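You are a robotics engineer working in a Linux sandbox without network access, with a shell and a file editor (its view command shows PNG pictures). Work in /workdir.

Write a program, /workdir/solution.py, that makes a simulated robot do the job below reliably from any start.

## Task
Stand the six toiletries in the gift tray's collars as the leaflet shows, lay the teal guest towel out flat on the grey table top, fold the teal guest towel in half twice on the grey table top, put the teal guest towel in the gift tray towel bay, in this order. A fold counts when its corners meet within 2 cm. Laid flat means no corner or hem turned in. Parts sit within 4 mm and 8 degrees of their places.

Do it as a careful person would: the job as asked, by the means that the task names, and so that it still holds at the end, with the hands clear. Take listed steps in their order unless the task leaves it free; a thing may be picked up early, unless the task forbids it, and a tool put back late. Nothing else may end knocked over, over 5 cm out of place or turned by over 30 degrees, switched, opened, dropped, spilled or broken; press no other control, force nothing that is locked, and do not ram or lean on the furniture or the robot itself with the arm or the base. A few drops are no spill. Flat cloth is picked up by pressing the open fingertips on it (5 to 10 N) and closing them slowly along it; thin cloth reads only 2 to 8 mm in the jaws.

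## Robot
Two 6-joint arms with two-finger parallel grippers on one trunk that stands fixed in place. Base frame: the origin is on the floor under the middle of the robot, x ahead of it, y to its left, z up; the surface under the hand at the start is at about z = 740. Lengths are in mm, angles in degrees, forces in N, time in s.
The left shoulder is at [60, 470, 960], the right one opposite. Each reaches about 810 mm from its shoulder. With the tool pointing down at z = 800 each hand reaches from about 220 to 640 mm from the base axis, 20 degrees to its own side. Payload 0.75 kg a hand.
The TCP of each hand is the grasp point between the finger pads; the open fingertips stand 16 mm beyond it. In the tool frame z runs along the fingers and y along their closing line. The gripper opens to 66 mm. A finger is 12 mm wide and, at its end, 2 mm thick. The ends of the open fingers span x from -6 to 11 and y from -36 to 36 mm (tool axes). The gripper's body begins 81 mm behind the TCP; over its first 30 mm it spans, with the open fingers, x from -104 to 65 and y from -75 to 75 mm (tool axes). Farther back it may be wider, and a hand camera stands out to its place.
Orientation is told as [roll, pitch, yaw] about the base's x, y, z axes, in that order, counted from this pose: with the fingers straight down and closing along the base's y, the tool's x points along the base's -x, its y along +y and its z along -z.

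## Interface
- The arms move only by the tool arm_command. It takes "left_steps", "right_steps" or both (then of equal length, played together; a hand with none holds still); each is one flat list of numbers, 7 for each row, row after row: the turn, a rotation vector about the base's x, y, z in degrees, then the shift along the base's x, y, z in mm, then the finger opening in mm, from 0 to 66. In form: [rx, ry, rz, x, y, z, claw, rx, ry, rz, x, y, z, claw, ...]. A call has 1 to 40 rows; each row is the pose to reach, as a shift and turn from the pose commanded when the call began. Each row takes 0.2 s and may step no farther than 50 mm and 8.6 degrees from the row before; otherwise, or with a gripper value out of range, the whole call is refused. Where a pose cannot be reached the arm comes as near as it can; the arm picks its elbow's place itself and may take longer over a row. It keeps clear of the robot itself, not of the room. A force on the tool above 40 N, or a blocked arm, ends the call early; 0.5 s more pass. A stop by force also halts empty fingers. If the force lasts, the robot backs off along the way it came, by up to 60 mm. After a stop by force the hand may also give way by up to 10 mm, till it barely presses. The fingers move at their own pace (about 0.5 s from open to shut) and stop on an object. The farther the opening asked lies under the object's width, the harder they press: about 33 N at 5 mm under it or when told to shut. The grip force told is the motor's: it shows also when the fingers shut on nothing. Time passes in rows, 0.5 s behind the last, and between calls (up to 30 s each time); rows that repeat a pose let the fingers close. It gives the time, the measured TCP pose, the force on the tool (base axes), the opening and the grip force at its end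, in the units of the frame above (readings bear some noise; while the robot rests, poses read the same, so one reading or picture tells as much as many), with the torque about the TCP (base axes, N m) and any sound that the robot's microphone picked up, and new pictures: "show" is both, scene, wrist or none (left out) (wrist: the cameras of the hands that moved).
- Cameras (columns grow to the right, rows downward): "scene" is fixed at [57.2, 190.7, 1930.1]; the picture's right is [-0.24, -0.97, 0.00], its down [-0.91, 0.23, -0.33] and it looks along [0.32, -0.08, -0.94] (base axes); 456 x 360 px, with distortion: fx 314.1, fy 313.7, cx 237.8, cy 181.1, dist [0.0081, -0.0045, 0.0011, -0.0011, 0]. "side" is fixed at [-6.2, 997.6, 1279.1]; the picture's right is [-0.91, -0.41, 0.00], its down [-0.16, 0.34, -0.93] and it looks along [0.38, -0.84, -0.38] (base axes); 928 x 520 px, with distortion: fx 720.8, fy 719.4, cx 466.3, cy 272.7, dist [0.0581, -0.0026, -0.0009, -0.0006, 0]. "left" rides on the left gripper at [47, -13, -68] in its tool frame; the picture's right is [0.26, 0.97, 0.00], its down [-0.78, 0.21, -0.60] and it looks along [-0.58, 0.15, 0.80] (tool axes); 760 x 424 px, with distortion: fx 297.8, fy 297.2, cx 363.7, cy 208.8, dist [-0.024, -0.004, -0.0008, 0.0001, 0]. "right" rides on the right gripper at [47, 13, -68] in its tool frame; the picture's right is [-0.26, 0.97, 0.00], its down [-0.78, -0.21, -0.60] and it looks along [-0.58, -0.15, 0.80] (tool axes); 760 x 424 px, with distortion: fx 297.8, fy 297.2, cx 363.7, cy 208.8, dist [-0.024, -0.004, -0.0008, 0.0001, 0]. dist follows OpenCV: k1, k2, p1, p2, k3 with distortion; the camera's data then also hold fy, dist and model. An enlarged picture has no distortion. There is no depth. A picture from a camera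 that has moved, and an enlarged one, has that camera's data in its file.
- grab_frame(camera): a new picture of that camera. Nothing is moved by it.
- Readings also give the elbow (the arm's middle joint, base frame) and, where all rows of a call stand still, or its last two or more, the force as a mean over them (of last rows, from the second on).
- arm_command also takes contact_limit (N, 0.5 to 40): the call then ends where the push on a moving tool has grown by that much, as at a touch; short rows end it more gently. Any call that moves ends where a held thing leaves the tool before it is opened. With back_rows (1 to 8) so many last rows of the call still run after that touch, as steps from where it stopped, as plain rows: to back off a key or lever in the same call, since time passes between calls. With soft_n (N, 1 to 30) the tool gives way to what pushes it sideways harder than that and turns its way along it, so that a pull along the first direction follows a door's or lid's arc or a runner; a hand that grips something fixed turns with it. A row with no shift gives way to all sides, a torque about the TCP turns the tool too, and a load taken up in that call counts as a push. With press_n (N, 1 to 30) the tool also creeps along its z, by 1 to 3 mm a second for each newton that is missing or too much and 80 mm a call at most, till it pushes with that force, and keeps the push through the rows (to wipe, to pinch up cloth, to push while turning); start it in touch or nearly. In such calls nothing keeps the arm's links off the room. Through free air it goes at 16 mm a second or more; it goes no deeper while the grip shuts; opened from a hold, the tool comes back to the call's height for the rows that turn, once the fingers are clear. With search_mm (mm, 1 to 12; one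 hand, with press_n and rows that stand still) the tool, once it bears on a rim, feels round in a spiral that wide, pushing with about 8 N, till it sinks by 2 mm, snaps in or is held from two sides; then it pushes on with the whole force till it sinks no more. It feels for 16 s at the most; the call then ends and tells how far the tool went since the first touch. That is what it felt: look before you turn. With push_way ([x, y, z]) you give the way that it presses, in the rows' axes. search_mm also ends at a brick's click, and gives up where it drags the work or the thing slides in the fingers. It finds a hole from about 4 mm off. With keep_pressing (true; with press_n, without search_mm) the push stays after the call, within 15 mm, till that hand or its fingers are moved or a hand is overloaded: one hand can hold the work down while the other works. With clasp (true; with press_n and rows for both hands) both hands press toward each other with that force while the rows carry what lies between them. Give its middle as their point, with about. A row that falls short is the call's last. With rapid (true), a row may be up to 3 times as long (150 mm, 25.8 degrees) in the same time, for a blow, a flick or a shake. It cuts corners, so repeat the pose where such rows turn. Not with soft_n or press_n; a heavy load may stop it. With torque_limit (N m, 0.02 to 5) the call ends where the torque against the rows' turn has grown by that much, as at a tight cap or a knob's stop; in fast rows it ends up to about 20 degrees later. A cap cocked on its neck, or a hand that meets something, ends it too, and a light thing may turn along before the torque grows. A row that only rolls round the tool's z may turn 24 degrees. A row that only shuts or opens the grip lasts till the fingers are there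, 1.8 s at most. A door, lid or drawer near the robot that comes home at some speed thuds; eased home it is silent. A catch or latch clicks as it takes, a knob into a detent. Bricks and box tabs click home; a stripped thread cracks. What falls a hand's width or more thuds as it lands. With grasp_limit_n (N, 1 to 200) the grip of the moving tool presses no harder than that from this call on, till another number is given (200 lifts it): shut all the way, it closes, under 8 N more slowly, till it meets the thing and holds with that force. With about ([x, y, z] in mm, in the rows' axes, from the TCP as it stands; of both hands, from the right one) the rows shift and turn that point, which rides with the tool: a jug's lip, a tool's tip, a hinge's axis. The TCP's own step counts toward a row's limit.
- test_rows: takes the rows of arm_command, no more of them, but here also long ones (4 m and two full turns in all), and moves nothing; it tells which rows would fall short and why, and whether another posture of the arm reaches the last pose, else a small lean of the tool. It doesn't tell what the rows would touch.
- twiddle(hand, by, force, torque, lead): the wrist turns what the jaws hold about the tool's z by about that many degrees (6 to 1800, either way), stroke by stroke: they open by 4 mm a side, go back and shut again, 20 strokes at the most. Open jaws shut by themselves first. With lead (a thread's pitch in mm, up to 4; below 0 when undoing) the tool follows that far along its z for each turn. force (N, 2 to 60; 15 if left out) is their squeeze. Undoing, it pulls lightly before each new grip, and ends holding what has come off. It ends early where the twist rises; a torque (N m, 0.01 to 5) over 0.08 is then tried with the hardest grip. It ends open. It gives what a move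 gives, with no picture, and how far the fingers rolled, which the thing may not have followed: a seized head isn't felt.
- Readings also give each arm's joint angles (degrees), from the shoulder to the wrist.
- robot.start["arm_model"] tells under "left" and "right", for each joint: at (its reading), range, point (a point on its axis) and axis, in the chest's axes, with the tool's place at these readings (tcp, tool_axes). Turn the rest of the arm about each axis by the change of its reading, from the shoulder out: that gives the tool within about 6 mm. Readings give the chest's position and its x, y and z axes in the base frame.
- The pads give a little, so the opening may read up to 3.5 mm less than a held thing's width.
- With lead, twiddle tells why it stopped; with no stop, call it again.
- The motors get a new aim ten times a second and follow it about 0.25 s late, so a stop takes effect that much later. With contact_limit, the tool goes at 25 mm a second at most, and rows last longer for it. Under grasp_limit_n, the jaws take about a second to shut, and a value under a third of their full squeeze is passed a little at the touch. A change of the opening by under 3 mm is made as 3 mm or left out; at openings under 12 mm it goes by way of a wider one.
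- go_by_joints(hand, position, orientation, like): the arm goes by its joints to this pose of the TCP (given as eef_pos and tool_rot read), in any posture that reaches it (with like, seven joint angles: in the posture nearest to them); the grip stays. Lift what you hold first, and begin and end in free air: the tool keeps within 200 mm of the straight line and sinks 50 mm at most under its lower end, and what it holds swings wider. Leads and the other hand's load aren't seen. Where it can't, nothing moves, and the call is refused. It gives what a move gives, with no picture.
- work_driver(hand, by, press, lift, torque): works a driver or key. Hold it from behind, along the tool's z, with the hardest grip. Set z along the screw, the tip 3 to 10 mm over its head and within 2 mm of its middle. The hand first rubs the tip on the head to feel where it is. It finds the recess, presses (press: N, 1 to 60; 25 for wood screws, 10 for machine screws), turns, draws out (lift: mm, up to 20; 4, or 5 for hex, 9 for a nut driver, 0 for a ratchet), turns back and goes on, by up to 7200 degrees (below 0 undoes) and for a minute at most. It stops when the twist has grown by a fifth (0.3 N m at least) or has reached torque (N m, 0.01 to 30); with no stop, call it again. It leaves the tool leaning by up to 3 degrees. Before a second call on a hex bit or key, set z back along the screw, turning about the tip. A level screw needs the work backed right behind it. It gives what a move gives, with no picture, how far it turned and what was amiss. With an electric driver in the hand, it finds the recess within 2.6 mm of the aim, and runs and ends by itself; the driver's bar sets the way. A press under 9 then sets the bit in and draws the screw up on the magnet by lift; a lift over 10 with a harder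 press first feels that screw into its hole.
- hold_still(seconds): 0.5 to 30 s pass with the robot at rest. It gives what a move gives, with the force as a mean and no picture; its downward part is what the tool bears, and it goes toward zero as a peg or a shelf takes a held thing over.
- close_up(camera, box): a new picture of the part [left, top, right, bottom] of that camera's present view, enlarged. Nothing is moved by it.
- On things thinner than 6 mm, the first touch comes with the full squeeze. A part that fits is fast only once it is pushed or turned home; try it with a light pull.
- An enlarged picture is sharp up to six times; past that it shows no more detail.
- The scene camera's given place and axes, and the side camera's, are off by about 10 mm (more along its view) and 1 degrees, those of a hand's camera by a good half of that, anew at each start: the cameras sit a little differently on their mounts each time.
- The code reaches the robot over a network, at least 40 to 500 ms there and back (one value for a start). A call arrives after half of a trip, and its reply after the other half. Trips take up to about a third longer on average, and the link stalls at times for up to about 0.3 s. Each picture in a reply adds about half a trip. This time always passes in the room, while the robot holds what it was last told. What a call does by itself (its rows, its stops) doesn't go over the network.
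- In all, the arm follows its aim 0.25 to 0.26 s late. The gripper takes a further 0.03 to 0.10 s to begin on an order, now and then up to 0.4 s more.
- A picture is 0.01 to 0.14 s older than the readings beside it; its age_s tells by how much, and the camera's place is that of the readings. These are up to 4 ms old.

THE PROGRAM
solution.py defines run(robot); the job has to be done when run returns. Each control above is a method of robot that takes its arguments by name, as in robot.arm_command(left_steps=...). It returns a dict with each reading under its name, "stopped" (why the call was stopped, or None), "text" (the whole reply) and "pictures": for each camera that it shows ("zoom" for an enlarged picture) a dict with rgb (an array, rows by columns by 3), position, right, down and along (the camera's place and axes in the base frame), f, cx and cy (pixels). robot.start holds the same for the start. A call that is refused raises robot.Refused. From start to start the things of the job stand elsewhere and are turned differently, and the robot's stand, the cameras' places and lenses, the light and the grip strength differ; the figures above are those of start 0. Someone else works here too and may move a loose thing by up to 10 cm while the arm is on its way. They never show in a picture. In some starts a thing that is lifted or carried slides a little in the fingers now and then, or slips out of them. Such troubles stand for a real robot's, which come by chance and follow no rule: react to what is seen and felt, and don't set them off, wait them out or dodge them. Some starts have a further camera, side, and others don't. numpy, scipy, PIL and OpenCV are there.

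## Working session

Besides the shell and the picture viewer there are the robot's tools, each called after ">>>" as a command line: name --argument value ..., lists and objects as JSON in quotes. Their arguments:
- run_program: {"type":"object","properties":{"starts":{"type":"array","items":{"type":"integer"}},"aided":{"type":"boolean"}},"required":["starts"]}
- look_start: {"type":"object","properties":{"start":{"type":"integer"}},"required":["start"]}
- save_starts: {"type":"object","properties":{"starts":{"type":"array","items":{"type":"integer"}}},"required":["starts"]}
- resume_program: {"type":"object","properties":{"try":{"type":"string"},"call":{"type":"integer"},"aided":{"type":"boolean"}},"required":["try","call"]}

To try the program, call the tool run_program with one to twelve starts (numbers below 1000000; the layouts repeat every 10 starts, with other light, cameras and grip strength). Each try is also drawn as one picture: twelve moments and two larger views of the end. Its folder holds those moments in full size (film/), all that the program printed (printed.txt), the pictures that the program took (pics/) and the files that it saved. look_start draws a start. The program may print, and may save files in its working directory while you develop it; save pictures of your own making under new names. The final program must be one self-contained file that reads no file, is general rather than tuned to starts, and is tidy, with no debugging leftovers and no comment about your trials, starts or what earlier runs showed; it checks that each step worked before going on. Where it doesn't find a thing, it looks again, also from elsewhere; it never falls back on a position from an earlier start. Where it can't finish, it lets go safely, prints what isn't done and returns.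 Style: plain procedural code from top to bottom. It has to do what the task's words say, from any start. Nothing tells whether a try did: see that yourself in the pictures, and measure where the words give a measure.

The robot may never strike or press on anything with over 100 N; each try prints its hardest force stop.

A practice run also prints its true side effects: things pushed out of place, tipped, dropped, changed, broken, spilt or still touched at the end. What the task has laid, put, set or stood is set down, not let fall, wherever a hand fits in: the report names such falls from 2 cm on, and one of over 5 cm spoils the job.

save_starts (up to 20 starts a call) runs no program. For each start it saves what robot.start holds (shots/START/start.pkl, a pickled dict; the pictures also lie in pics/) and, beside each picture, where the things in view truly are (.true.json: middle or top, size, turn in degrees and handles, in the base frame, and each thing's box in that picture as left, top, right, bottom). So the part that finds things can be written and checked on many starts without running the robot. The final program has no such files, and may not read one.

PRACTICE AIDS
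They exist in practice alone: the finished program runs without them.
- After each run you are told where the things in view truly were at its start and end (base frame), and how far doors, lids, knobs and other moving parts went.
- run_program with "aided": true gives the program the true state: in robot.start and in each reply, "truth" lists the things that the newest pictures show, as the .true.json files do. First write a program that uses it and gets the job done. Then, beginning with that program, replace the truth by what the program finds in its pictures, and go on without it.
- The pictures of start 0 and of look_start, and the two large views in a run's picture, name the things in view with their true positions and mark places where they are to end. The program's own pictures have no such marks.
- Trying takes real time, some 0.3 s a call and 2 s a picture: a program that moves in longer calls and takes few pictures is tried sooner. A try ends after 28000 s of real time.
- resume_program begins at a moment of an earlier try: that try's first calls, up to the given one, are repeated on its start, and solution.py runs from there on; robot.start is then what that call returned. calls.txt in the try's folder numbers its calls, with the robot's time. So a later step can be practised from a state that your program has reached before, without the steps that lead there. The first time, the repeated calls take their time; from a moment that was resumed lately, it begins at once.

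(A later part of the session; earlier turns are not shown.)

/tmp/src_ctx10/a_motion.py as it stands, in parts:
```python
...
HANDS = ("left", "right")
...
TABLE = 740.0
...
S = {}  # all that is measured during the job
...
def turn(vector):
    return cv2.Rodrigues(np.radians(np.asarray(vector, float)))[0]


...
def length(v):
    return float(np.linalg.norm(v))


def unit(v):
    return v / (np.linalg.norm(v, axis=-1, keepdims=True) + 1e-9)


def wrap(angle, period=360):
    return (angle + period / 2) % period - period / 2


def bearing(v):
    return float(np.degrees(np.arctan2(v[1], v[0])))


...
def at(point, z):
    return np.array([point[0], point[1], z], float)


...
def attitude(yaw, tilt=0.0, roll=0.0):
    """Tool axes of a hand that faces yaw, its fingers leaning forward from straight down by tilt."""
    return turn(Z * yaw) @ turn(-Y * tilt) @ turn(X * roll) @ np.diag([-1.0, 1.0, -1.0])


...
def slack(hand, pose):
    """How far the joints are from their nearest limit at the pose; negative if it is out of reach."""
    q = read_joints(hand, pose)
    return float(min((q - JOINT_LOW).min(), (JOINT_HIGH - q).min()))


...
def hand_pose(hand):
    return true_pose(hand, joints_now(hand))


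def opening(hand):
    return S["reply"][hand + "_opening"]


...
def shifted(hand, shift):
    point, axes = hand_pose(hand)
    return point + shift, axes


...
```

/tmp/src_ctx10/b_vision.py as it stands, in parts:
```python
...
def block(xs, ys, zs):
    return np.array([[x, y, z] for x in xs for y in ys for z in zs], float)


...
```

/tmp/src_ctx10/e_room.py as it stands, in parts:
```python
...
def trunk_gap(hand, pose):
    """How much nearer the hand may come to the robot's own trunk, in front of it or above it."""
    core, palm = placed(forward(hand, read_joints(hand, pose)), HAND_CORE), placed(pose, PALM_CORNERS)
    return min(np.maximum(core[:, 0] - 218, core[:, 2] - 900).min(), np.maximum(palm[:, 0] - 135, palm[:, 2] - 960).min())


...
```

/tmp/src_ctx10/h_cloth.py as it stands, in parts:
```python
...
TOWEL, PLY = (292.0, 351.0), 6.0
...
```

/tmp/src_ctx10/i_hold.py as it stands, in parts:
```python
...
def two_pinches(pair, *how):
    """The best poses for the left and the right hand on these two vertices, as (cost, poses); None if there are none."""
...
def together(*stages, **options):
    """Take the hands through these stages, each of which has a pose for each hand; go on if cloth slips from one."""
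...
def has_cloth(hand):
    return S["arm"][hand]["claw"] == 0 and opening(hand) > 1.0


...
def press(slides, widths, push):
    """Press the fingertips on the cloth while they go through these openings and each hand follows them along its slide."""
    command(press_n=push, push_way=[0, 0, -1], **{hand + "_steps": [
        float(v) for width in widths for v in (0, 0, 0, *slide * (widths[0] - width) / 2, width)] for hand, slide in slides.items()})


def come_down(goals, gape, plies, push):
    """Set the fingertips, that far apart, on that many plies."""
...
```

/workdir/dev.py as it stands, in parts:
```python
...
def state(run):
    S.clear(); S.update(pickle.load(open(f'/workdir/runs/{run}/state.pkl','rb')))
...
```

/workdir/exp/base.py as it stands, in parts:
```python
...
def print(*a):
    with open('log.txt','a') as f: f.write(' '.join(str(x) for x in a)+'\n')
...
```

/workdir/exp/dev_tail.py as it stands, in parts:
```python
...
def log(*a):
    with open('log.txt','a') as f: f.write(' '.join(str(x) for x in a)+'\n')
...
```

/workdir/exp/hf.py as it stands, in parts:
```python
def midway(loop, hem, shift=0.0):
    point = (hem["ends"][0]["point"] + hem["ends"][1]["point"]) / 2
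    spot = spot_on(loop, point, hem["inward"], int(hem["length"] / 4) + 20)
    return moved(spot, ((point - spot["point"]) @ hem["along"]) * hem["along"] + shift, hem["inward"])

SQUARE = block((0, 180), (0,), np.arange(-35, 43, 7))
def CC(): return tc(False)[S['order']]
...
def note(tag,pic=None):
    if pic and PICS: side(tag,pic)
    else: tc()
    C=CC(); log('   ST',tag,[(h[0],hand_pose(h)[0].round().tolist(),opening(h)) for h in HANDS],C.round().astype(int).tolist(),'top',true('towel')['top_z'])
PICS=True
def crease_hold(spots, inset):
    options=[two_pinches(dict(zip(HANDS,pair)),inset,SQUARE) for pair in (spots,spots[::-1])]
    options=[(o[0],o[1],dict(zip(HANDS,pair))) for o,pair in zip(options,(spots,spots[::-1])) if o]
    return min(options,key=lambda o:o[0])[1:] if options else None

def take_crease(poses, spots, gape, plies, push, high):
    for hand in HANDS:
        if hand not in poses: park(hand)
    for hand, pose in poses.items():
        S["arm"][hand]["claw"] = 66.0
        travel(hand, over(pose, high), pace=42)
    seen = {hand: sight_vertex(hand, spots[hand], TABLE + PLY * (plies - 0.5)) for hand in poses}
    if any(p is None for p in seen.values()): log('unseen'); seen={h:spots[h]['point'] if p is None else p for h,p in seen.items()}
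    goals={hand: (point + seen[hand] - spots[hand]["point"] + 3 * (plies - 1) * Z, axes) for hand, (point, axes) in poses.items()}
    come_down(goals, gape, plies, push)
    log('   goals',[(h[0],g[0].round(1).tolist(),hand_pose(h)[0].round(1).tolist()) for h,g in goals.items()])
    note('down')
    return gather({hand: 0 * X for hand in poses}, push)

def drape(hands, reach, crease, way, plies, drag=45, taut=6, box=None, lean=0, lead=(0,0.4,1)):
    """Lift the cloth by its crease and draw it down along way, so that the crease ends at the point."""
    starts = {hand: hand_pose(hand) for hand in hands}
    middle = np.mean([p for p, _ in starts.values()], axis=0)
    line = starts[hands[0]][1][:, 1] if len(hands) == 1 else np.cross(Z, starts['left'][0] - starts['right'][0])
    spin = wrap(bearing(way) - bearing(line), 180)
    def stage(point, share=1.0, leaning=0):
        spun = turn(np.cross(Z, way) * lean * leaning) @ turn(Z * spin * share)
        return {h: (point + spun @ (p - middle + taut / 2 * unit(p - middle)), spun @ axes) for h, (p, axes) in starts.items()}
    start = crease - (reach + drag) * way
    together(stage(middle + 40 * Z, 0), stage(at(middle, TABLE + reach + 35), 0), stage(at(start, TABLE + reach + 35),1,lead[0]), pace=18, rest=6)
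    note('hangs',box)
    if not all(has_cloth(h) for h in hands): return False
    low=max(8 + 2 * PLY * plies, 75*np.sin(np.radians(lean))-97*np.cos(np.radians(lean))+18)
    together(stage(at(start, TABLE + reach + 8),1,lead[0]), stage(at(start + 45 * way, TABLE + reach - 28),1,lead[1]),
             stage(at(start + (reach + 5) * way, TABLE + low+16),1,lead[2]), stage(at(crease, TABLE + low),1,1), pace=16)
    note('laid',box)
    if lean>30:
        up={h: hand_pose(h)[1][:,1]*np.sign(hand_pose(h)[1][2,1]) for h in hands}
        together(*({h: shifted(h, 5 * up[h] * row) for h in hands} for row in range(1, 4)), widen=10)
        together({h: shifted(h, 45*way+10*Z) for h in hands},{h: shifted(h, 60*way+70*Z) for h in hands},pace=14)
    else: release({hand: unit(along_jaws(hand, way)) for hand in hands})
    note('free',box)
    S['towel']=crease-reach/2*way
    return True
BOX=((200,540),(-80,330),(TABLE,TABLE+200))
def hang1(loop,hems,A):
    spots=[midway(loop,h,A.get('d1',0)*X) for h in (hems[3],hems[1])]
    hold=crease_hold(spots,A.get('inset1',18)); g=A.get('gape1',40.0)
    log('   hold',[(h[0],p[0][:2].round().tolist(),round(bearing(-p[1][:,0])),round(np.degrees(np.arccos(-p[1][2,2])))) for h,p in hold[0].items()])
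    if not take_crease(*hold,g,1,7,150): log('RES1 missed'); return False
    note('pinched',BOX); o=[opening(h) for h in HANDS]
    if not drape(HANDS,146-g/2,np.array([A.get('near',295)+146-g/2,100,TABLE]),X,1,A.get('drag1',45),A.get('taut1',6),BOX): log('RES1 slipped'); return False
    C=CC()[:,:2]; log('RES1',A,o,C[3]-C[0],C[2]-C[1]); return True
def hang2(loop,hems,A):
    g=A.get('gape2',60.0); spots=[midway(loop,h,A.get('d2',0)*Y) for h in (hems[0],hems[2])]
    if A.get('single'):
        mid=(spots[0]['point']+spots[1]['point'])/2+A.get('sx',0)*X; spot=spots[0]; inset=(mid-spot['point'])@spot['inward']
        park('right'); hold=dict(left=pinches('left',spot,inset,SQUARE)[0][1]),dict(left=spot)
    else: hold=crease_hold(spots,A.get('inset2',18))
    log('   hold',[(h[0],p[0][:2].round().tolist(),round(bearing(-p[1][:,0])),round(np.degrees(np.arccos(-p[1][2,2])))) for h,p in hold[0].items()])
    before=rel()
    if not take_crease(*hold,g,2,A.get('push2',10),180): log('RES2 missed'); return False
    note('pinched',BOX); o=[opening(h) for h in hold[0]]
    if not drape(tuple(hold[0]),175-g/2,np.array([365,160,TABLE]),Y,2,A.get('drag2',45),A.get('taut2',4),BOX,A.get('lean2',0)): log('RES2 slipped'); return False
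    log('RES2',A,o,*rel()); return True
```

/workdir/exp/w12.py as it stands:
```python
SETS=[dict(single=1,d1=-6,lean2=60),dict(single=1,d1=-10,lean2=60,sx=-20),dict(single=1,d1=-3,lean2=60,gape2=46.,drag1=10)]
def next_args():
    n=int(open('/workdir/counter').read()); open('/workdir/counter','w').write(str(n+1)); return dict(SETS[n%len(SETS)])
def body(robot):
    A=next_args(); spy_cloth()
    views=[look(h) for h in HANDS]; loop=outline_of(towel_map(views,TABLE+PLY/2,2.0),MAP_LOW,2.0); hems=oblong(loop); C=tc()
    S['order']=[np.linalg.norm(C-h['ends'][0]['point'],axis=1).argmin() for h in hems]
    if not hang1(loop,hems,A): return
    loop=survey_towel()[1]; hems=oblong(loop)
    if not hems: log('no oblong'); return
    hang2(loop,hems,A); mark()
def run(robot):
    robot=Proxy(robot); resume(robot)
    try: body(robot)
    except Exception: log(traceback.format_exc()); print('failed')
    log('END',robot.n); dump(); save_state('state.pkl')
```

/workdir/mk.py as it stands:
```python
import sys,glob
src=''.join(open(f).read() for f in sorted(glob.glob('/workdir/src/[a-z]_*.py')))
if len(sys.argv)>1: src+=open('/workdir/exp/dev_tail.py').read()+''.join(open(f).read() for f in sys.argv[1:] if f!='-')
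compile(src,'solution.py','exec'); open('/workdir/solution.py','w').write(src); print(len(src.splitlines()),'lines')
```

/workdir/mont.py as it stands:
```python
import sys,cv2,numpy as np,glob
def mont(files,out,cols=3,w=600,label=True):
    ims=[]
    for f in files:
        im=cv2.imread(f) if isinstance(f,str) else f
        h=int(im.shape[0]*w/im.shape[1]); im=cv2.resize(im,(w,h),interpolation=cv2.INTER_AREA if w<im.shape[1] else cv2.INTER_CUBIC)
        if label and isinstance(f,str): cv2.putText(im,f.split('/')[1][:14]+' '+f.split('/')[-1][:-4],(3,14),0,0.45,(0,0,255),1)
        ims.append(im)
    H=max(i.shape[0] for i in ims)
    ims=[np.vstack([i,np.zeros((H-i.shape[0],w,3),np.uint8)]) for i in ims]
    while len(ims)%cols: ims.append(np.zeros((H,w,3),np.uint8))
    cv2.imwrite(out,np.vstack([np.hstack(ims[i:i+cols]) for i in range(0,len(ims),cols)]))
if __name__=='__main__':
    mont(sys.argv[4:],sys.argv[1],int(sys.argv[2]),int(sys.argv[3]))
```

```bash
cd /workdir; cat > t50.py <<'E'
exec(open('dev.py').read())
state('053_start11')
print(S['arm']['right']['links'],S['arm']['right']['offsets'],S['arm']['left']['offsets'])
for h in HANDS: S['arm'][h]['offsets']*=0
def P(hand,p,way,lean,yaw,tilt):
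    return np.array(p,float), turn(np.cross(Z,way)*lean)@attitude(yaw,tilt)
def best(hand,p,way,lean,tilts=(-30,-15,0,15,30)):
    out=[]
    for yaw in (bearing(way),bearing(way)+180):
        yaw+=90
        out.append([int(min(slack(hand,P(hand,p,way,lean,yaw,t)),trunk_gap(hand,P(hand,p,way,lean,yaw,t))+5)) for t in tilts])
    return out
print('check lean dir', P('left',[0,0,0],X,60,90,0)[1][:,2])
for way,xs in ((X,(375,400)),(-X,(350,375,400))):
  for x in xs:
    for c in (40,80,120):
      for lean in (45,60,70):
        print(way[0],x,c,lean,'L',best('left',[x,c+158,TABLE+40],way,lean),'R',best('right',[x,c-158,TABLE+40],way,lean))
E
python3 t50.py
```

```text
(305.8408082646919, 300.0860876481947, 215.7563265581343) [-0.08 -0.12  0.1   0.02  1.13  1.56] [ 0.54  0.46 -0.36 -0.74  2.7  -1.39]
check lean dir [-0.87  0.   -0.5 ]
1.0 375 40 45 L [[19, 16, 11, 5, -2], [-3, 4, 11, 16, 19]] R [[-16, -15, 0, 8, 14], [14, 9, 0, -15, -16]]
1.0 375 40 60 L [[10, 5, 0, -10, -22], [-22, -11, -1, 5, 10]] R [[-22, -18, -18, -4, 4], [5, -3, -18, -18, -22]]
1.0 375 40 70 L [[4, -1, -10, -23, -28], [-28, -23, -11, -2, 3]] R [[-27, -21, -21, -15, -2], [-1, -14, -21, -21, -27]]
1.0 375 80 45 L [[21, 18, 15, 10, 4], [4, 9, 14, 18, 21]] R [[-16, -14, -14, 3, 10], [11, 3, -14, -14, -16]]
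1.0 375 80 60 L [[12, 8, 3, -2, -10], [-10, -2, 3, 8, 11]] R [[-21, -18, -18, -16, 0], [1, -13, -18, -18, -22]]
1.0 375 80 70 L [[5, 1, -4, -14, -28], [-28, -15, -5, 0, 5]] R [[-26, -21, -21, -22, -6], [-6, -22, -21, -21, -27]]
1.0 375 120 45 L [[22, 20, 17, 14, 9], [9, 13, 17, 20, 22]] R [[-15, -14, -14, -6, 6], [6, -4, -14, -14, -15]]
1.0 375 120 60 L [[13, 10, 6, 2, -2], [-2, 2, 6, 10, 13]] R [[-21, -18, -18, -18, -5], [-4, -18, -18, -18, -21]]
1.0 375 120 70 L [[7, 3, -1, -8, -13], [-13, -8, -1, 2, 6]] R [[-26, -20, -20, -21, -15], [-13, -21, -20, -20, -26]]
1.0 400 40 45 L [[16, 12, 6, -1, -16], [-16, -1, 6, 12, 16]] R [[-16, -14, -14, 3, 10], [10, 4, -11, -14, -16]]
1.0 400 40 60 L [[6, 0, -8, -19, -23], [-23, -19, -10, 0, 6]] R [[-22, -18, -18, -16, 0], [0, -13, -18, -18, -23]]
1.0 400 40 70 L [[0, -8, -21, -24, -29], [-29, -24, -21, -9, 0]] R [[-28, -21, -21, -22, -8], [-7, -22, -21, -21, -28]]
1.0 400 80 45 L [[17, 15, 10, 5, -1], [-1, 4, 10, 14, 17]] R [[-16, -14, -14, -4, 6], [7, -2, -14, -14, -15]]
1.0 400 80 60 L [[8, 3, -2, -10, -23], [-23, -11, -2, 3, 8]] R [[-22, -18, -18, -18, -5], [-4, -19, -18, -18, -22]]
1.0 400 80 70 L [[1, -4, -13, -25, -29], [-29, -25, -14, -4, 1]] R [[-27, -20, -20, -21, -16], [-14, -21, -21, -20, -27]]
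1.0 400 120 45 L [[19, 17, 13, 9, 5], [4, 9, 13, 16, 19]] R [[-15, -14, -14, -14, 1], [1, -15, -14, -14, -15]]
1.0 400 120 60 L [[9, 6, 1, -3, -10], [-10, -3, 1, 5, 9]] R [[-22, -18, -18, -18, -17], [-14, -18, -18, -18, -22]]
1.0 400 120 70 L [[3, -1, -7, -18, -28], [-28, -18, -7, -2, 2]] R [[-27, -20, -20, -21, -22], [-22, -21, -20, -20, -27]]
-1.0 350 40 45 L [[-2, -13, -2, -23, -29], [-2, -13, -2, -23, -29]] R [[-2, -13, -2, -23, -29], [-2, -13, -2, -23, -29]]
-1.0 350 40 60 L [[-25, -35, -47, -50, -60], [-25, -35, -47, -50, -60]] R [[-25, -35, -47, -50, -60], [-25, -35, -47, -50, -60]]
-1.0 350 40 70 L [[-31, -42, -58, -60, -69], [-31, -42, -58, -60, -69]] R [[-31, -42, -58, -60, -69], [-31, -42, -58, -60, -69]]
-1.0 350 80 45 L [[-2, -13, -2, -23, -29], [-8, -13, -2, -23, -29]] R [[-2, -13, -2, -23, -29], [-2, -13, -2, -23, -29]]
-1.0 350 80 60 L [[-25, -35, -47, -50, -60], [-25, -35, -47, -50, -60]] R [[-25, -35, -47, -50, -60], [-25, -35, -47, -50, -60]]
-1.0 350 80 70 L [[-31, -42, -58, -60, -69], [-31, -42, -58, -60, -69]] R [[-31, -42, -58, -60, -69], [-31, -42, -58, -60, -69]]
-1.0 350 120 45 L [[-2, -13, -2, -23, -29], [-2, -13, -2, -23, -29]] R [[-2, -13, -2, -23, -29], [-2, -13, -2, -23, -29]]
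-1.0 350 120 60 L [[-25, -35, -47, -50, -60], [-25, -35, -47, -50, -60]] R [[-25, -35, -47, -50, -60], [-25, -35, -47, -50, -60]]
-1.0 350 120 70 L [[-31, -42, -58, -60, -69], [-31, -42, -58, -60, -69]] R [[-31, -42, -58, -60, -69], [-31, -42, -58, -60, -69]]
-1.0 375 40 45 L [[22, 10, 0, 0, -6], [-7, 10, 0, 0, -6]] R [[10, 10, 0, 0, -6], [16, 10, 0, 0, -6]]
-1.0 375 40 60 L [[0, -10, -24, -26, -35], [0, -10, -24, -26, -35]] R [[0, -10, -24, -26, -35], [0, -10, -24, -26, -35]]
-1.0 375 40 70 L [[-6, -17, -33, -35, -44], [-6, -17, -33, -35, -44]] R [[-6, -17, -33, -35, -44], [-6, -17, -33, -35, -44]]
-1.0 375 80 45 L [[22, 10, 0, 0, -6], [-3, 10, 0, 0, -6]] R [[14, 10, 0, 0, -6], [10, 10, 0, 0, -6]]
-1.0 375 80 60 L [[0, -10, -24, -26, -35], [-5, -10, -24, -26, -35]] R [[0, -10, -24, -26, -35], [0, -10, -24, -26, -35]]
-1.0 375 80 70 L [[-6, -17, -33, -35, -44], [-6, -17, -33, -35, -44]] R [[-6, -17, -33, -35, -44], [-6, -17, -33, -35, -44]]
-1.0 375 120 45 L [[22, 10, 0, 0, -6], [6, 10, 0, 0, -6]] R [[10, 10, 0, 0, -6], [1, 10, 0, 0, -6]]
-1.0 375 120 60 L [[0, -10, -24, -26, -35], [-4, -10, -24, -26, -35]] R [[0, -10, -24, -26, -35], [-1, -10, -24, -26, -35]]
-1.0 375 120 70 L [[-6, -17, -33, -35, -44], [-8, -17, -33, -35, -44]] R [[-6, -17, -33, -35, -44], [-6, -17, -33, -35, -44]]
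-1.0 400 40 45 L [[24, 33, 20, 14, -9], [-8, 14, 20, 20, 11]] R [[5, 12, 24, 11, 3], [15, 24, 24, 12, 7]]
-1.0 400 40 60 L [[20, 14, 0, -1, -10], [-1, 14, 0, -1, -10]] R [[13, 14, 0, -1, -10], [11, 14, 0, -1, -10]]
-1.0 400 40 70 L [[16, 7, -8, -10, -19], [2, 7, -8, -10, -19]] R [[15, 7, -8, -10, -19], [7, 7, -8, -10, -19]]
-1.0 400 80 45 L [[28, 32, 19, 16, 0], [0, 16, 19, 22, 15]] R [[11, 12, 18, 6, -1], [8, 19, 24, 13, 11]]
-1.0 400 80 60 L [[23, 14, 0, -1, -10], [-9, 14, 0, -1, -10]] R [[19, 14, 0, -1, -10], [5, 14, 0, -1, -10]]
-1.0 400 80 70 L [[18, 7, -8, -10, -19], [-5, 7, -8, -10, -19]] R [[18, 7, -8, -10, -19], [2, 7, -8, -10, -19]]
-1.0 400 120 45 L [[32, 29, 18, 9, 9], [10, 8, 18, 22, 18]] R [[8, 14, 12, 1, -8], [0, 13, 22, 14, 8]]
-1.0 400 120 60 L [[24, 14, 0, -1, -10], [-1, 12, 0, -1, -10]] R [[24, 14, 0, -1, -10], [-3, 10, 0, -1, -10]]
-1.0 400 120 70 L [[18, 7, -8, -10, -19], [-5, 7, -8, -10, -19]] R [[18, 7, -8, -10, -19], [-6, 6, -8, -10, -19]]
```

```bash
cd /workdir; python3 - <<'E'
s=open('exp/hf.py').read()
a=s.index('def drape('); b=s.index('BOX=')
s=s[:a]+'''def drape(hands, reach, crease, way, plies, drag=25, taut=6, box=None, comb=(25,0), lean=0):
    """Lift the cloth by its crease and draw it down along way, so that the crease ends at the point."""
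    starts = {hand: hand_pose(hand) for hand in hands}
    middle = np.mean([p for p, _ in starts.values()], axis=0)
    line = starts[hands[0]][1][:, 1] if len(hands) == 1 else np.cross(Z, starts['left'][0] - starts['right'][0])
    spin = wrap(bearing(way) - bearing(line), 180)
    def stage(point, height, share=1.0, leaning=0):
        spun = turn(np.cross(Z, way) * lean * leaning) @ turn(Z * spin * share)
        return {h: (at(point, middle[2] + height) + spun @ (p - middle + taut / 2 * unit(p - middle)), spun @ axes) for h, (p, axes) in starts.items()}
    start = crease - (reach + drag) * way
    together(stage(middle, 40, 0), stage(middle, reach + 30, 0), stage(start, reach + 30), pace=18, rest=6)
    note('hangs',box)
    if not all(has_cloth(h) for h in hands): return False
    low=4+10*plies
    together(stage(start, reach + 15), stage(crease - 25 * way, low + 18,1,1), stage(crease, low,1,1), pace=16)
    note('laid',box)
    together(*({h: shifted(h, 4.5 * way * row) for h in hands} for row in range(1, 5)), widen=10.5)
    note('open',box)
    here={h: hand_pose(h) for h in hands}
    if comb[0]:
        together(*({h: (at(p + share*comb[0]*way, p[2]+drop*(starts[h][0][2]+PLY*plies+comb[1]-p[2])), ax) for h,(p,ax) in here.items()} for share,drop in ((0.5,0.3),(1,1))), pace=5)
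        if len(comb)>2: press({h:0*X for h in hands},[S['arm'][hands[0]]['claw']]*5,comb[2])
        note('combed',box)
    together({h: shifted(h, 70*Z) for h in hands}, pace=15)
    note('free',box)
    S['towel']=crease-reach/2*way
    return True
'''+s[b:]
s=s.replace("146-g/2,np.array([A.get('near',295)+146-g/2,100,TABLE]),X,1,A.get('drag1',45),A.get('taut1',6),BOX)","138,np.array([A.get('near',285)+130,100,TABLE]),X,1,A.get('drag1',20),A.get('taut1',6),BOX,A.get('comb1',(25,2)))")
s=s.replace("175-g/2,np.array([365,160,TABLE]),Y,2,A.get('drag2',45),A.get('taut2',4),BOX,A.get('lean2',0))","155,np.array([365,160,TABLE]),Y,2,A.get('drag2',20),A.get('taut2',4),BOX,A.get('comb2',(28,4)),A.get('lean2',0))")
s=s.replace("A.get('gape1',40.0)","A.get('gape1',33.0)")
open('exp/hf.py','w').write(s)
s=open('exp/w12.py').read()
s="SETS=[dict(single=1,d1=4),dict(single=1,d1=4,comb1=(18,4,3),comb2=(18,8,4))]\n"+s.split('\n',1)[1]
open('exp/w12.py','w').write(s)
E
echo -n 0 > counter; python3 mk.py exp/hf.py exp/w12.py
```

```text
2444 lines
```

>>> resume_program --try "052_start11" --call 404 --aided true

```text
start 11: the program ran to its end; ended at 677 s after 31 calls; force stops 0; side effects: none; picture: runs/057_start11/film.png
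truly, at the start (base frame, mm): small shower gel bottle middle [383.0, 390.0, 783.0], turned 75.0 degrees; small bath foam bottle middle [301.0, 250.0, 783.0], turned -65.0 degrees; rose soap carton middle [551.0, 297.0, 775.0], turned 161.0 degrees; body butter jar middle [328.0, 551.0, 760.0], turned -42.0 degrees; lip balm stick middle [395.0, 243.0, 773.0], turned -49.0 degrees; bath oil vial middle [421.0, 338.0, 772.0], turned -77.0 degrees; teal guest towel middle [494.0, 59.0, 763.0], its own corners [[453.0, 135.0, 743.0], [442.0, 30.0, 743.0], [499.0, -85.0, 743.0], [501.0, 133.0, 751.0]], 22% lying open; grey table top top [578.0, 50.0, 740.0], turned 90.0 degrees; gift tray towel bay top [378.0, -260.0, 746.0], turned 90.0 degrees; gift tray middle [413.0, -260.0, 755.0], turned -90.0 degrees; gift set leaflet middle [715.0, -3.0, 873.0], turned -100.0 degrees
truly, at the end (base frame, mm): small shower gel bottle middle [515.0, -148.0, 789.0], turned 121.0 degrees; small bath foam bottle middle [515.0, -188.0, 789.0], turned 10.0 degrees; rose soap carton middle [516.0, -242.0, 781.0], turned 90.0 degrees; body butter jar middle [515.0, -301.0, 766.0], turned -133.0 degrees; lip balm stick middle [516.0, -344.0, 779.0], turned -47.0 degrees; bath oil vial middle [515.0, -375.0, 778.0], turned -62.0 degrees; teal guest towel middle [357.0, 101.0, 746.0], its own corners [[318.0, 287.0, 743.0], [276.0, 276.0, 744.0], [288.0, -81.0, 752.0], [295.0, -69.0, 744.0]], 53% lying open; grey table top top [578.0, 50.0, 740.0], turned 90.0 degrees; gift tray towel bay top [378.0, -260.0, 746.0], turned 90.0 degrees; gift tray middle [413.0, -260.0, 755.0], turned -90.0 degrees
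```

```bash
cd /workdir; for r in 057; do echo == $r; grep -E "ST |RES|goals|hold|Error|line" runs/${r}_start11/log.txt | cut -c1-230; done; cat kv.py
```

```text
== 057
   hold [('l', [383.0, 290.0], -92, 0), ('r', [365.0, -25.0], 86, 7)]
   goals [('l', [383.0, 289.0, 746.0], [385.9, 286.8, 741.0]), ('r', [363.4, -23.8, 746.0], [366.1, -20.3, 744.9])]
   ST down [('l', [386.0, 287.0, 741.0], 32.9), ('r', [366.0, -20.0, 745.0], 32.7)] [[238, 316, 745], [219, -33, 745], [508, -51, 743], [530, 304, 744]] top 753.0
   ST pinched [('l', [389.0, 285.0, 741.0], 2.4), ('r', [368.0, -15.0, 745.0], 4.0)] [[257, 319, 745], [236, -37, 745], [498, -50, 743], [518, 307, 743]] top 757.0
   ST hangs [('l', [254.0, 254.0, 904.0], 2.2), ('r', [255.0, -58.0, 899.0], 4.0)] [[234, 274, 757], [247, -81, 762], [256, -69, 762], [249, 287, 786]] top 909.0
   ST laid [('l', [413.0, 255.0, 752.0], 2.2), ('r', [411.0, -56.0, 759.0], 4.0)] [[272, 276, 744], [287, -82, 752], [294, -69, 744], [316, 287, 743]] top 767.0
   ST open [('l', [430.0, 255.0, 752.0], 42.0), ('r', [429.0, -55.0, 758.0], 41.5)] [[269, 275, 744], [286, -81, 752], [293, -69, 745], [313, 287, 743]] top 761.0
   ST combed [('l', [455.0, 255.0, 747.0], 42.0), ('r', [453.0, -56.0, 752.0], 41.5)] [[277, 276, 745], [288, -82, 752], [295, -69, 744], [320, 287, 743]] top 757.0
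   ST free [('l', [456.0, 256.0, 814.0], 42.0), ('r', [455.0, -54.0, 816.0], 41.5)] [[276, 276, 744], [288, -81, 752], [295, -69, 744], [318, 287, 743]] top 758.0
RES1 {'single': 1, 'd1': 4} [2.4, 4.0] [42. 11.] [ 7. 12.]
import sys,re,pickle,numpy as np,cv2
from mont import mont
ims=[]
for run in sys.argv[3].split(','):
    K,s=pickle.load(open(f'runs/{run}/keep.pkl','rb'))
    for k in K:
        if 'u8' in k and re.search(sys.argv[4],k['tag']):
            im=np.ascontiguousarray(k['u8'][...,::-1]); cv2.putText(im,f"{run[:3]} {k['tag']} {k['n']}",(5,28),0,.9,(0,255,255),2); ims.append(im)
mont(ims[int(sys.argv[5]):int(sys.argv[6])] if len(sys.argv)>5 else ims,'v/a.png',int(sys.argv[1]),int(sys.argv[2])); print(len(ims))
```

```bash
cd /workdir; python3 kv.py 2 1000 057_start11 . 
```

```text
6
```

View /workdir/v/a.png

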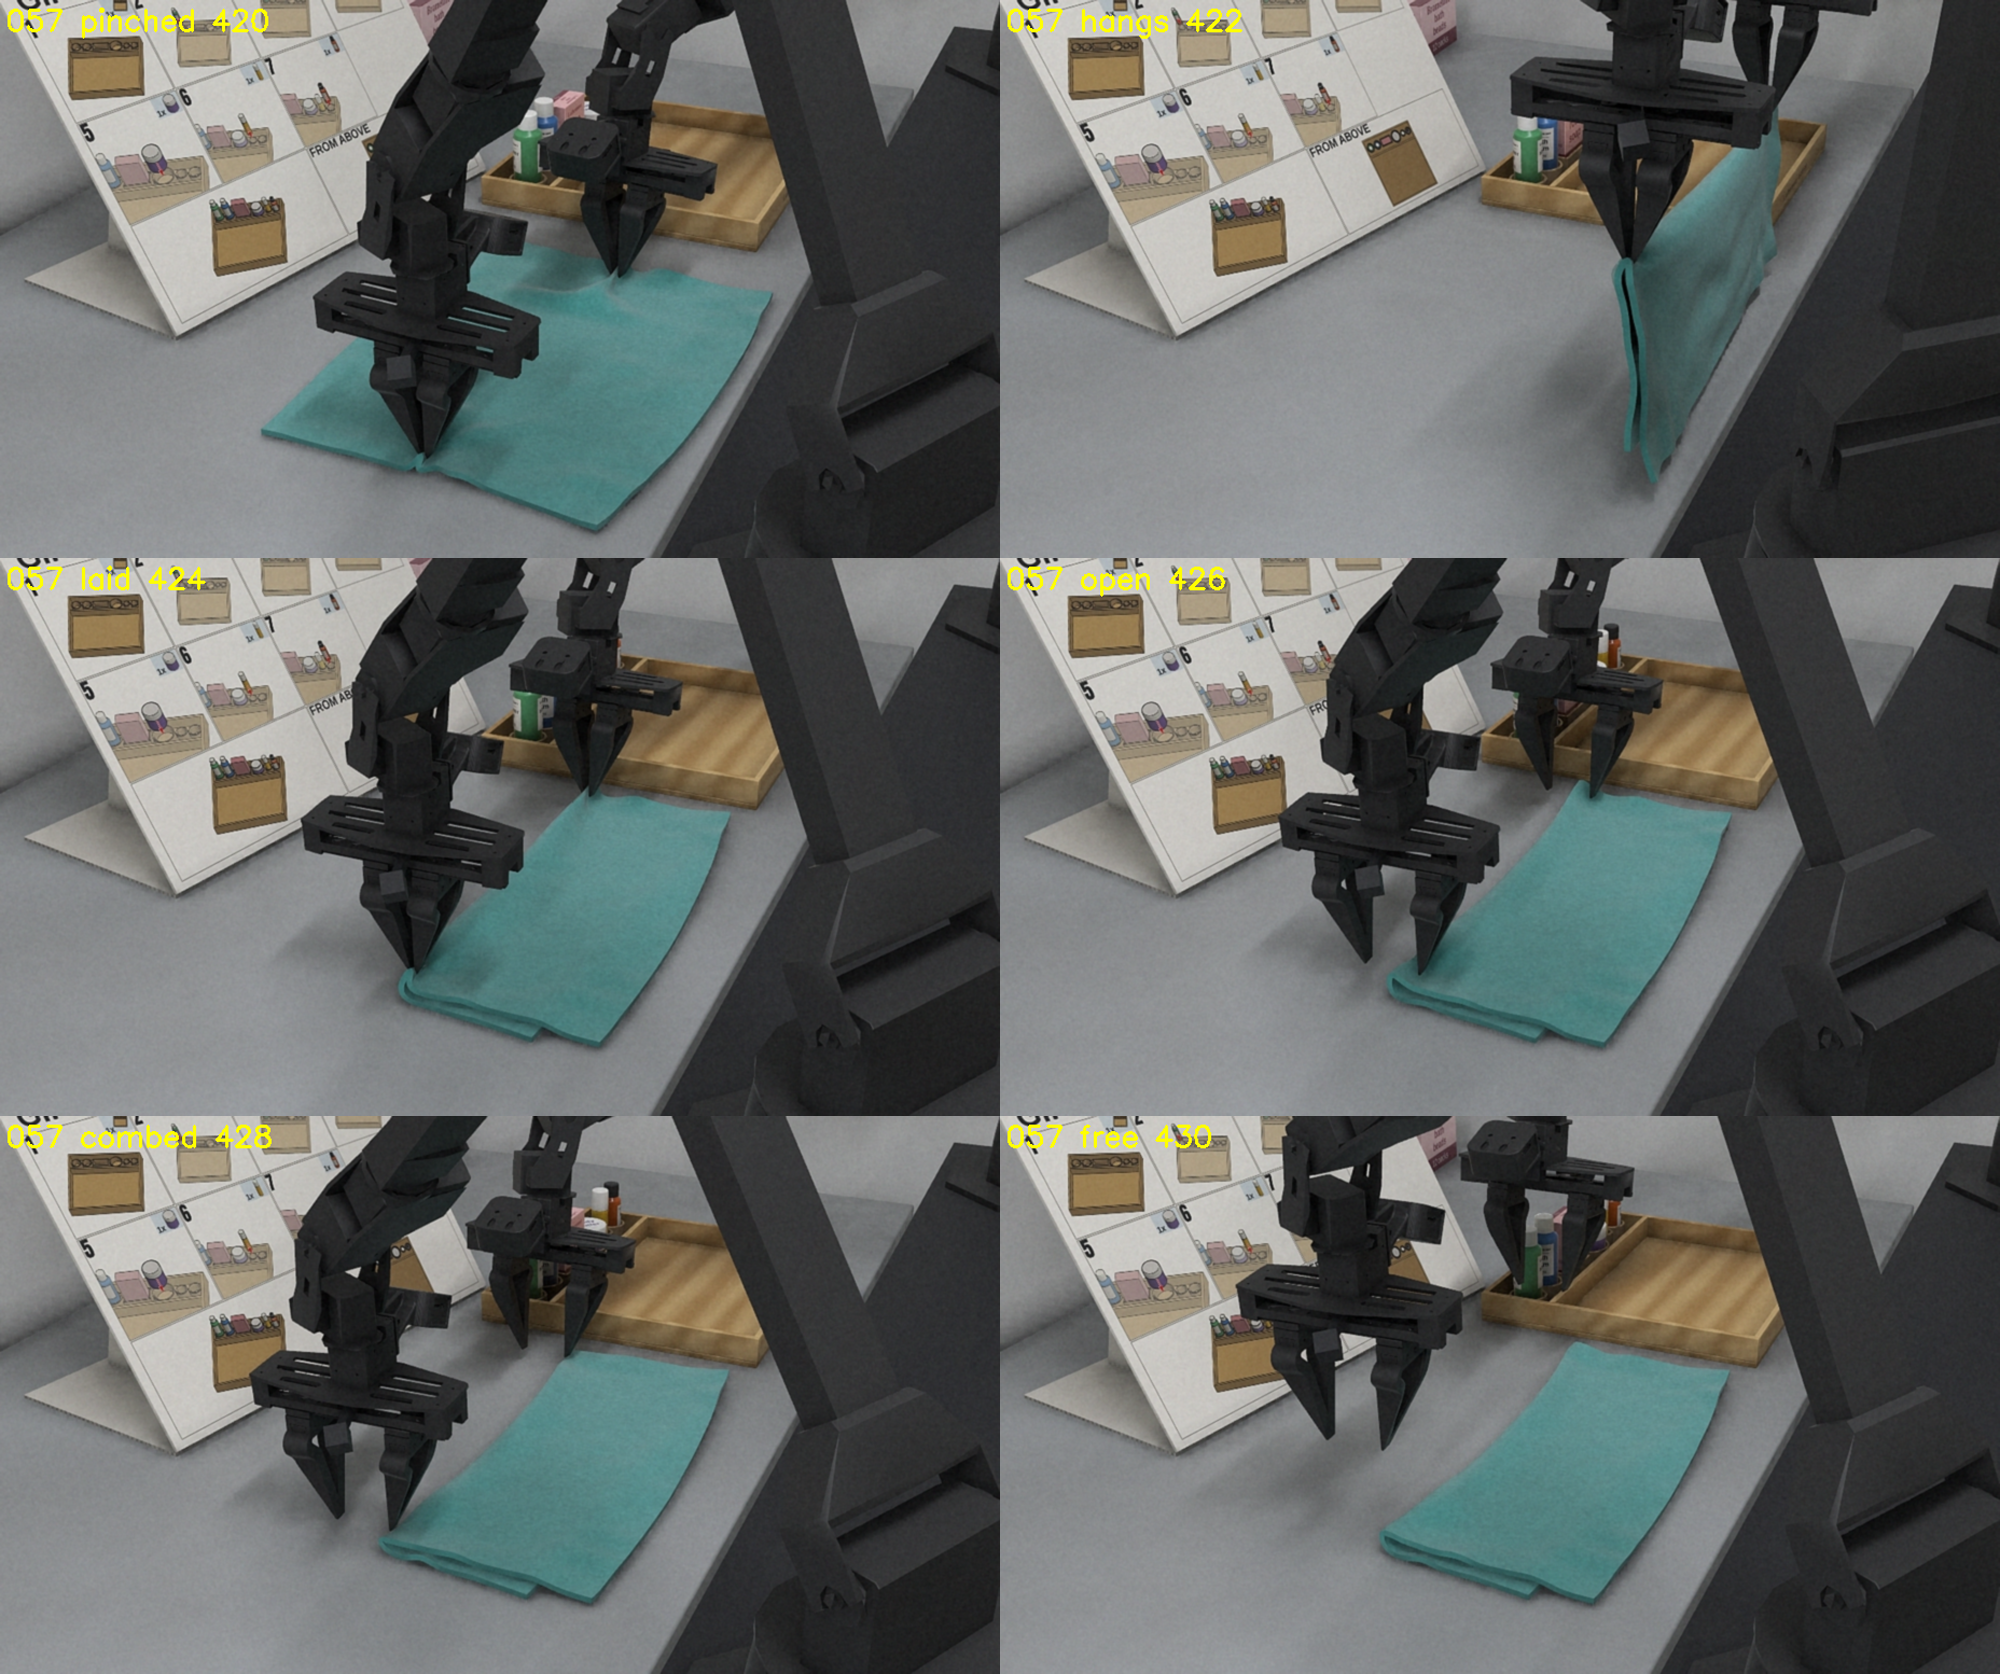

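```bash
cd /workdir; python3 - <<'E'
s=open('exp/hf.py').read()
s=s.replace('''def crease_hold(spots, inset):
    options=[two_pinches(dict(zip(HANDS,pair)),inset,SQUARE) for pair in (spots,spots[::-1])]''','''def crease_hold(spots, inset, ways=SQUARE):
    options=[two_pinches(dict(zip(HANDS,pair)),inset,ways) for pair in (spots,spots[::-1])]''')
s=s.replace('''    come_down(goals, gape, plies, push)
''','''    if AIM: goals={h:(np.r_[AIM[h],g[0][1:]],g[1]) for h,g in goals.items()}; AIM.clear()
    come_down(goals, gape, plies, push)
''')
s=s.replace("PICS=True","PICS=True; AIM={}")
s=s.replace('''    together(*({h: shifted(h, 4.5 * way * row) for h in hands} for row in range(1, 5)), widen=10.5)
''','''    ups={h: hand_pose(h)[1][:,1]*(hand_pose(h)[1][:,1]@(Z-way)) for h in hands}
    ups={h: (-u if lean<25 else unit(u)) if length(u)>0.5 else unit(hand_pose(h)[0]-crease) for h,u in ups.items()}
    together(*({h: shifted(h, 4 * ups[h] * row) for h in hands} for row in range(1, 5)), widen=9)
    if lean>=25: together({h: shifted(h, 12*way+25*Z) for h in hands},pace=10)
''')
s=s.replace("low=4+10*plies","low=max(2+8*plies, 75*np.sin(np.radians(lean))-97*np.cos(np.radians(lean))+12)")
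a=s.index('def hang1('); b=s.index('def hang2(')
s=s[:a]+'''def hang1(loop,hems,A):
    spots=[midway(loop,h,A.get('d1',0)*X) for h in (hems[3],hems[1])]
    g=A.get('gape1',40.0)
    if A.get('pleat'): hold=crease_hold(spots,A.get('inset1',8),block((-90,90),(0,),(-15,0,15)))
    else: hold=crease_hold(spots,A.get('inset1',18))
    if 'tilts' in A: hold=({h:(hold[0][h][0],attitude(bearing(spots[i]['inward']),A['tilts'][i])) for i,h in enumerate(HANDS)},hold[1])
    AIM.update(zip(HANDS,A.get('aim',(375,363))))
    log('   hold',[(h[0],p[0][:2].round().tolist(),round(bearing(-p[1][:,0])),round(np.degrees(np.arccos(-p[1][2,2])))) for h,p in hold[0].items()])
    if not take_crease(*hold,g,1,7,150): log('RES1 missed'); return False
    note('pinched',BOX); o=[opening(h) for h in HANDS]
    if not drape(HANDS,138,np.array([A.get('crease',410),A.get('lane',90),TABLE]),X,1,A.get('drag1',12),A.get('taut1',6),BOX,A.get('comb1',(0,0)),A.get('lean1',0)): log('RES1 slipped'); return False
    C=CC()[:,:2]; log('RES1',A,o,C[3]-C[0],C[2]-C[1]); return A.get('single')
'''+s[b:]
open('exp/hf.py','w').write(s)
s=open('exp/w12.py').read()
s="SETS=[dict(pleat=1),dict(lean1=45,tilts=(10,25),crease=385,lane=75)]\n"+s.split('\n',1)[1]
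open('exp/w12.py','w').write(s)
E
echo -n 0 > counter; python3 mk.py exp/hf.py exp/w12.py
```

```text
2452 lines
```

>>> resume_program --try "052_start11" --call 404 --aided true

```text
start 11: the program ran to its end; ended at 676 s after 24 calls; force stops 0; side effects: none; picture: runs/058_start11/film.png
truly, at the start (base frame, mm): small shower gel bottle middle [383.0, 390.0, 783.0], turned 75.0 degrees; small bath foam bottle middle [301.0, 250.0, 783.0], turned -65.0 degrees; rose soap carton middle [551.0, 297.0, 775.0], turned 161.0 degrees; body butter jar middle [328.0, 551.0, 760.0], turned -42.0 degrees; lip balm stick middle [395.0, 243.0, 773.0], turned -49.0 degrees; bath oil vial middle [421.0, 338.0, 772.0], turned -77.0 degrees; teal guest towel middle [494.0, 59.0, 763.0], its own corners [[453.0, 135.0, 743.0], [442.0, 30.0, 743.0], [499.0, -85.0, 743.0], [501.0, 133.0, 751.0]], 22% lying open; grey table top top [578.0, 50.0, 740.0], turned 90.0 degrees; gift tray towel bay top [378.0, -260.0, 746.0], turned 90.0 degrees; gift tray middle [413.0, -260.0, 755.0], turned -90.0 degrees; gift set leaflet middle [715.0, -3.0, 873.0], turned -100.0 degrees
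truly, at the end (base frame, mm): small shower gel bottle middle [514.0, -148.0, 789.0], turned 121.0 degrees; small bath foam bottle middle [515.0, -188.0, 789.0], turned 10.0 degrees; rose soap carton middle [516.0, -242.0, 781.0], turned 90.0 degrees; body butter jar middle [515.0, -302.0, 766.0], turned -133.0 degrees; lip balm stick middle [516.0, -344.0, 779.0], turned -47.0 degrees; bath oil vial middle [515.0, -376.0, 778.0], turned -62.0 degrees; teal guest towel middle [359.0, 91.0, 746.0], its own corners [[302.0, 254.0, 743.0], [279.0, 280.0, 743.0], [264.0, -77.0, 745.0], [335.0, -101.0, 745.0]], 58% lying open; grey table top top [578.0, 50.0, 740.0], turned 90.0 degrees; gift tray towel bay top [378.0, -261.0, 746.0], turned 90.0 degrees; gift tray middle [413.0, -261.0, 755.0], turned -90.0 degrees; gift set leaflet middle [715.0, -3.0, 873.0], turned -100.0 degrees
```

>>> resume_program --try "052_start11" --call 404 --aided true

```text
start 11: the program ran to its end; ended at 674 s after 25 calls; force stops 0; side effects: none; picture: runs/059_start11/film.png
truly, at the start (base frame, mm): small shower gel bottle middle [383.0, 390.0, 783.0], turned 75.0 degrees; small bath foam bottle middle [301.0, 250.0, 783.0], turned -65.0 degrees; rose soap carton middle [551.0, 297.0, 775.0], turned 161.0 degrees; body butter jar middle [328.0, 551.0, 760.0], turned -42.0 degrees; lip balm stick middle [395.0, 243.0, 773.0], turned -49.0 degrees; bath oil vial middle [421.0, 338.0, 772.0], turned -77.0 degrees; teal guest towel middle [494.0, 59.0, 763.0], its own corners [[453.0, 135.0, 743.0], [442.0, 30.0, 743.0], [499.0, -85.0, 743.0], [501.0, 133.0, 751.0]], 22% lying open; grey table top top [578.0, 50.0, 740.0], turned 90.0 degrees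; gift tray towel bay top [378.0, -260.0, 746.0], turned 90.0 degrees; gift tray middle [413.0, -260.0, 755.0], turned -90.0 degrees; gift set leaflet middle [715.0, -3.0, 873.0], turned -100.0 degrees
truly, at the end (base frame, mm): small shower gel bottle middle [531.0, -148.0, 789.0], turned 118.0 degrees; small bath foam bottle middle [529.0, -188.0, 789.0], turned 7.0 degrees; rose soap carton middle [527.0, -242.0, 781.0], turned 87.0 degrees; body butter jar middle [523.0, -301.0, 766.0], turned -136.0 degrees; lip balm stick middle [523.0, -344.0, 779.0], turned -51.0 degrees; bath oil vial middle [520.0, -375.0, 778.0], turned -66.0 degrees; teal guest towel middle [318.0, 75.0, 746.0], its own corners [[257.0, 256.0, 743.0], [252.0, 252.0, 751.0], [249.0, -103.0, 752.0], [258.0, -100.0, 745.0]], 51% lying open; grey table top top [578.0, 50.0, 740.0], turned 90.0 degrees; gift tray towel bay top [389.0, -253.0, 746.0], turned 87.0 degrees; gift tray middle [424.0, -255.0, 755.0], turned -93.0 degrees; gift set leaflet middle [715.0, -3.0, 873.0], turned -100.0 degrees
```

```bash
cd /workdir; for r in 058 059; do echo == $r; grep -E "ST |RES|goals|hold|Error|line|short" runs/${r}_start11/log.txt | cut -c1-230; done; python3 kv.py 3 660 058_start11,059_start11 'pinched|hangs|laid'
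```

```text
== 058
   hold [('l', [379.0, 300.0], -2, 0), ('r', [360.0, -35.0], -4, 0)]
   goals [('l', [375.0, 299.3, 746.0], [374.9, 297.3, 740.7]), ('r', [363.0, -35.0, 746.0], [364.2, -33.9, 743.5])]
   ST down [('l', [375.0, 297.0, 741.0], 39.3), ('r', [364.0, -34.0, 743.0], 39.3)] [[237, 315, 745], [218, -32, 745], [508, -51, 743], [530, 304, 744]] top 754.0
   ST pinched [('l', [375.0, 292.0, 742.0], 5.4), ('r', [364.0, -28.0, 745.0], 4.6)] [[251, 324, 745], [224, -33, 745], [501, -56, 743], [524, 302, 743]] top 757.0
   ST hangs [('l', [262.0, 251.0, 911.0], 5.4), ('r', [261.0, -70.0, 912.0], 4.6)] [[249, 280, 815], [189, -59, 787], [269, -97, 803], [259, 256, 784]] top 921.0
   ST laid [('l', [407.0, 250.0, 749.0], 5.2), ('r', [404.0, -72.0, 755.0], 4.6)] [[283, 279, 743], [264, -79, 745], [335, -103, 745], [305, 252, 743]] top 765.0
   ST open [('l', [406.0, 272.0, 747.0], 35.5), ('r', [406.0, -92.0, 752.0], 35.9)] [[280, 280, 743], [264, -77, 745], [334, -101, 745], [303, 254, 743]] top 758.0
   ST free [('l', [407.0, 272.0, 816.0], 35.5), ('r', [409.0, -93.0, 821.0], 36.1)] [[279, 280, 743], [264, -77, 745], [335, -101, 745], [302, 254, 743]] top 759.0
RES1 {'pleat': 1} [5.4, 4.6] [ 23. -26.] [ 71. -24.]
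== 059
   hold [('l', [379.0, 290.0], -92, 10), ('r', [360.0, -25.0], 86, 25)]
   goals [('l', [375.0, 289.4, 746.0], [379.0, 286.2, 742.4]), ('r', [363.0, -23.7, 746.0], [365.2, -20.7, 747.3])]
   ST down [('l', [379.0, 286.0, 742.0], 39.8), ('r', [365.0, -21.0, 747.0], 39.6)] [[239, 316, 745], [218, -32, 745], [508, -51, 743], [530, 304, 744]] top 754.0
   ST pinched [('l', [381.0, 285.0, 742.0], 5.2), ('r', [367.0, -17.0, 747.0], 5.4)] [[260, 319, 745], [236, -38, 745], [497, -51, 743], [519, 305, 744]] top 756.0
   ST hangs [('l', [234.0, 231.0, 906.0], 4.8), ('r', [233.0, -83.0, 904.0], 5.1)] [[226, 253, 774], [222, -100, 766], [239, -99, 768], [245, 256, 772]] top 917.0
   ST laid [('l', [380.0, 229.0, 749.0], 5.0), ('r', [383.0, -75.0, 762.0], 5.0)] [[253, 252, 751], [251, -103, 752], [259, -100, 745], [257, 256, 743]] top 767.0
   ST open [('l', [380.0, 229.0, 781.0], 36.0), ('r', [384.0, -79.0, 789.0], 36.1)] [[252, 252, 751], [249, -103, 752], [258, -100, 745], [257, 256, 743]] top 761.0
   ST free [('l', [382.0, 228.0, 850.0], 36.0), ('r', [387.0, -78.0, 855.0], 36.1)] [[252, 252, 751], [249, -103, 752], [258, -100, 745], [257, 256, 743]] top 761.0
RES1 {'lean1': 45, 'tilts': (10, 25), 'crease': 385, 'lane': 75} [5.2, 5.4] [5. 4.] [9. 3.]
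6
```

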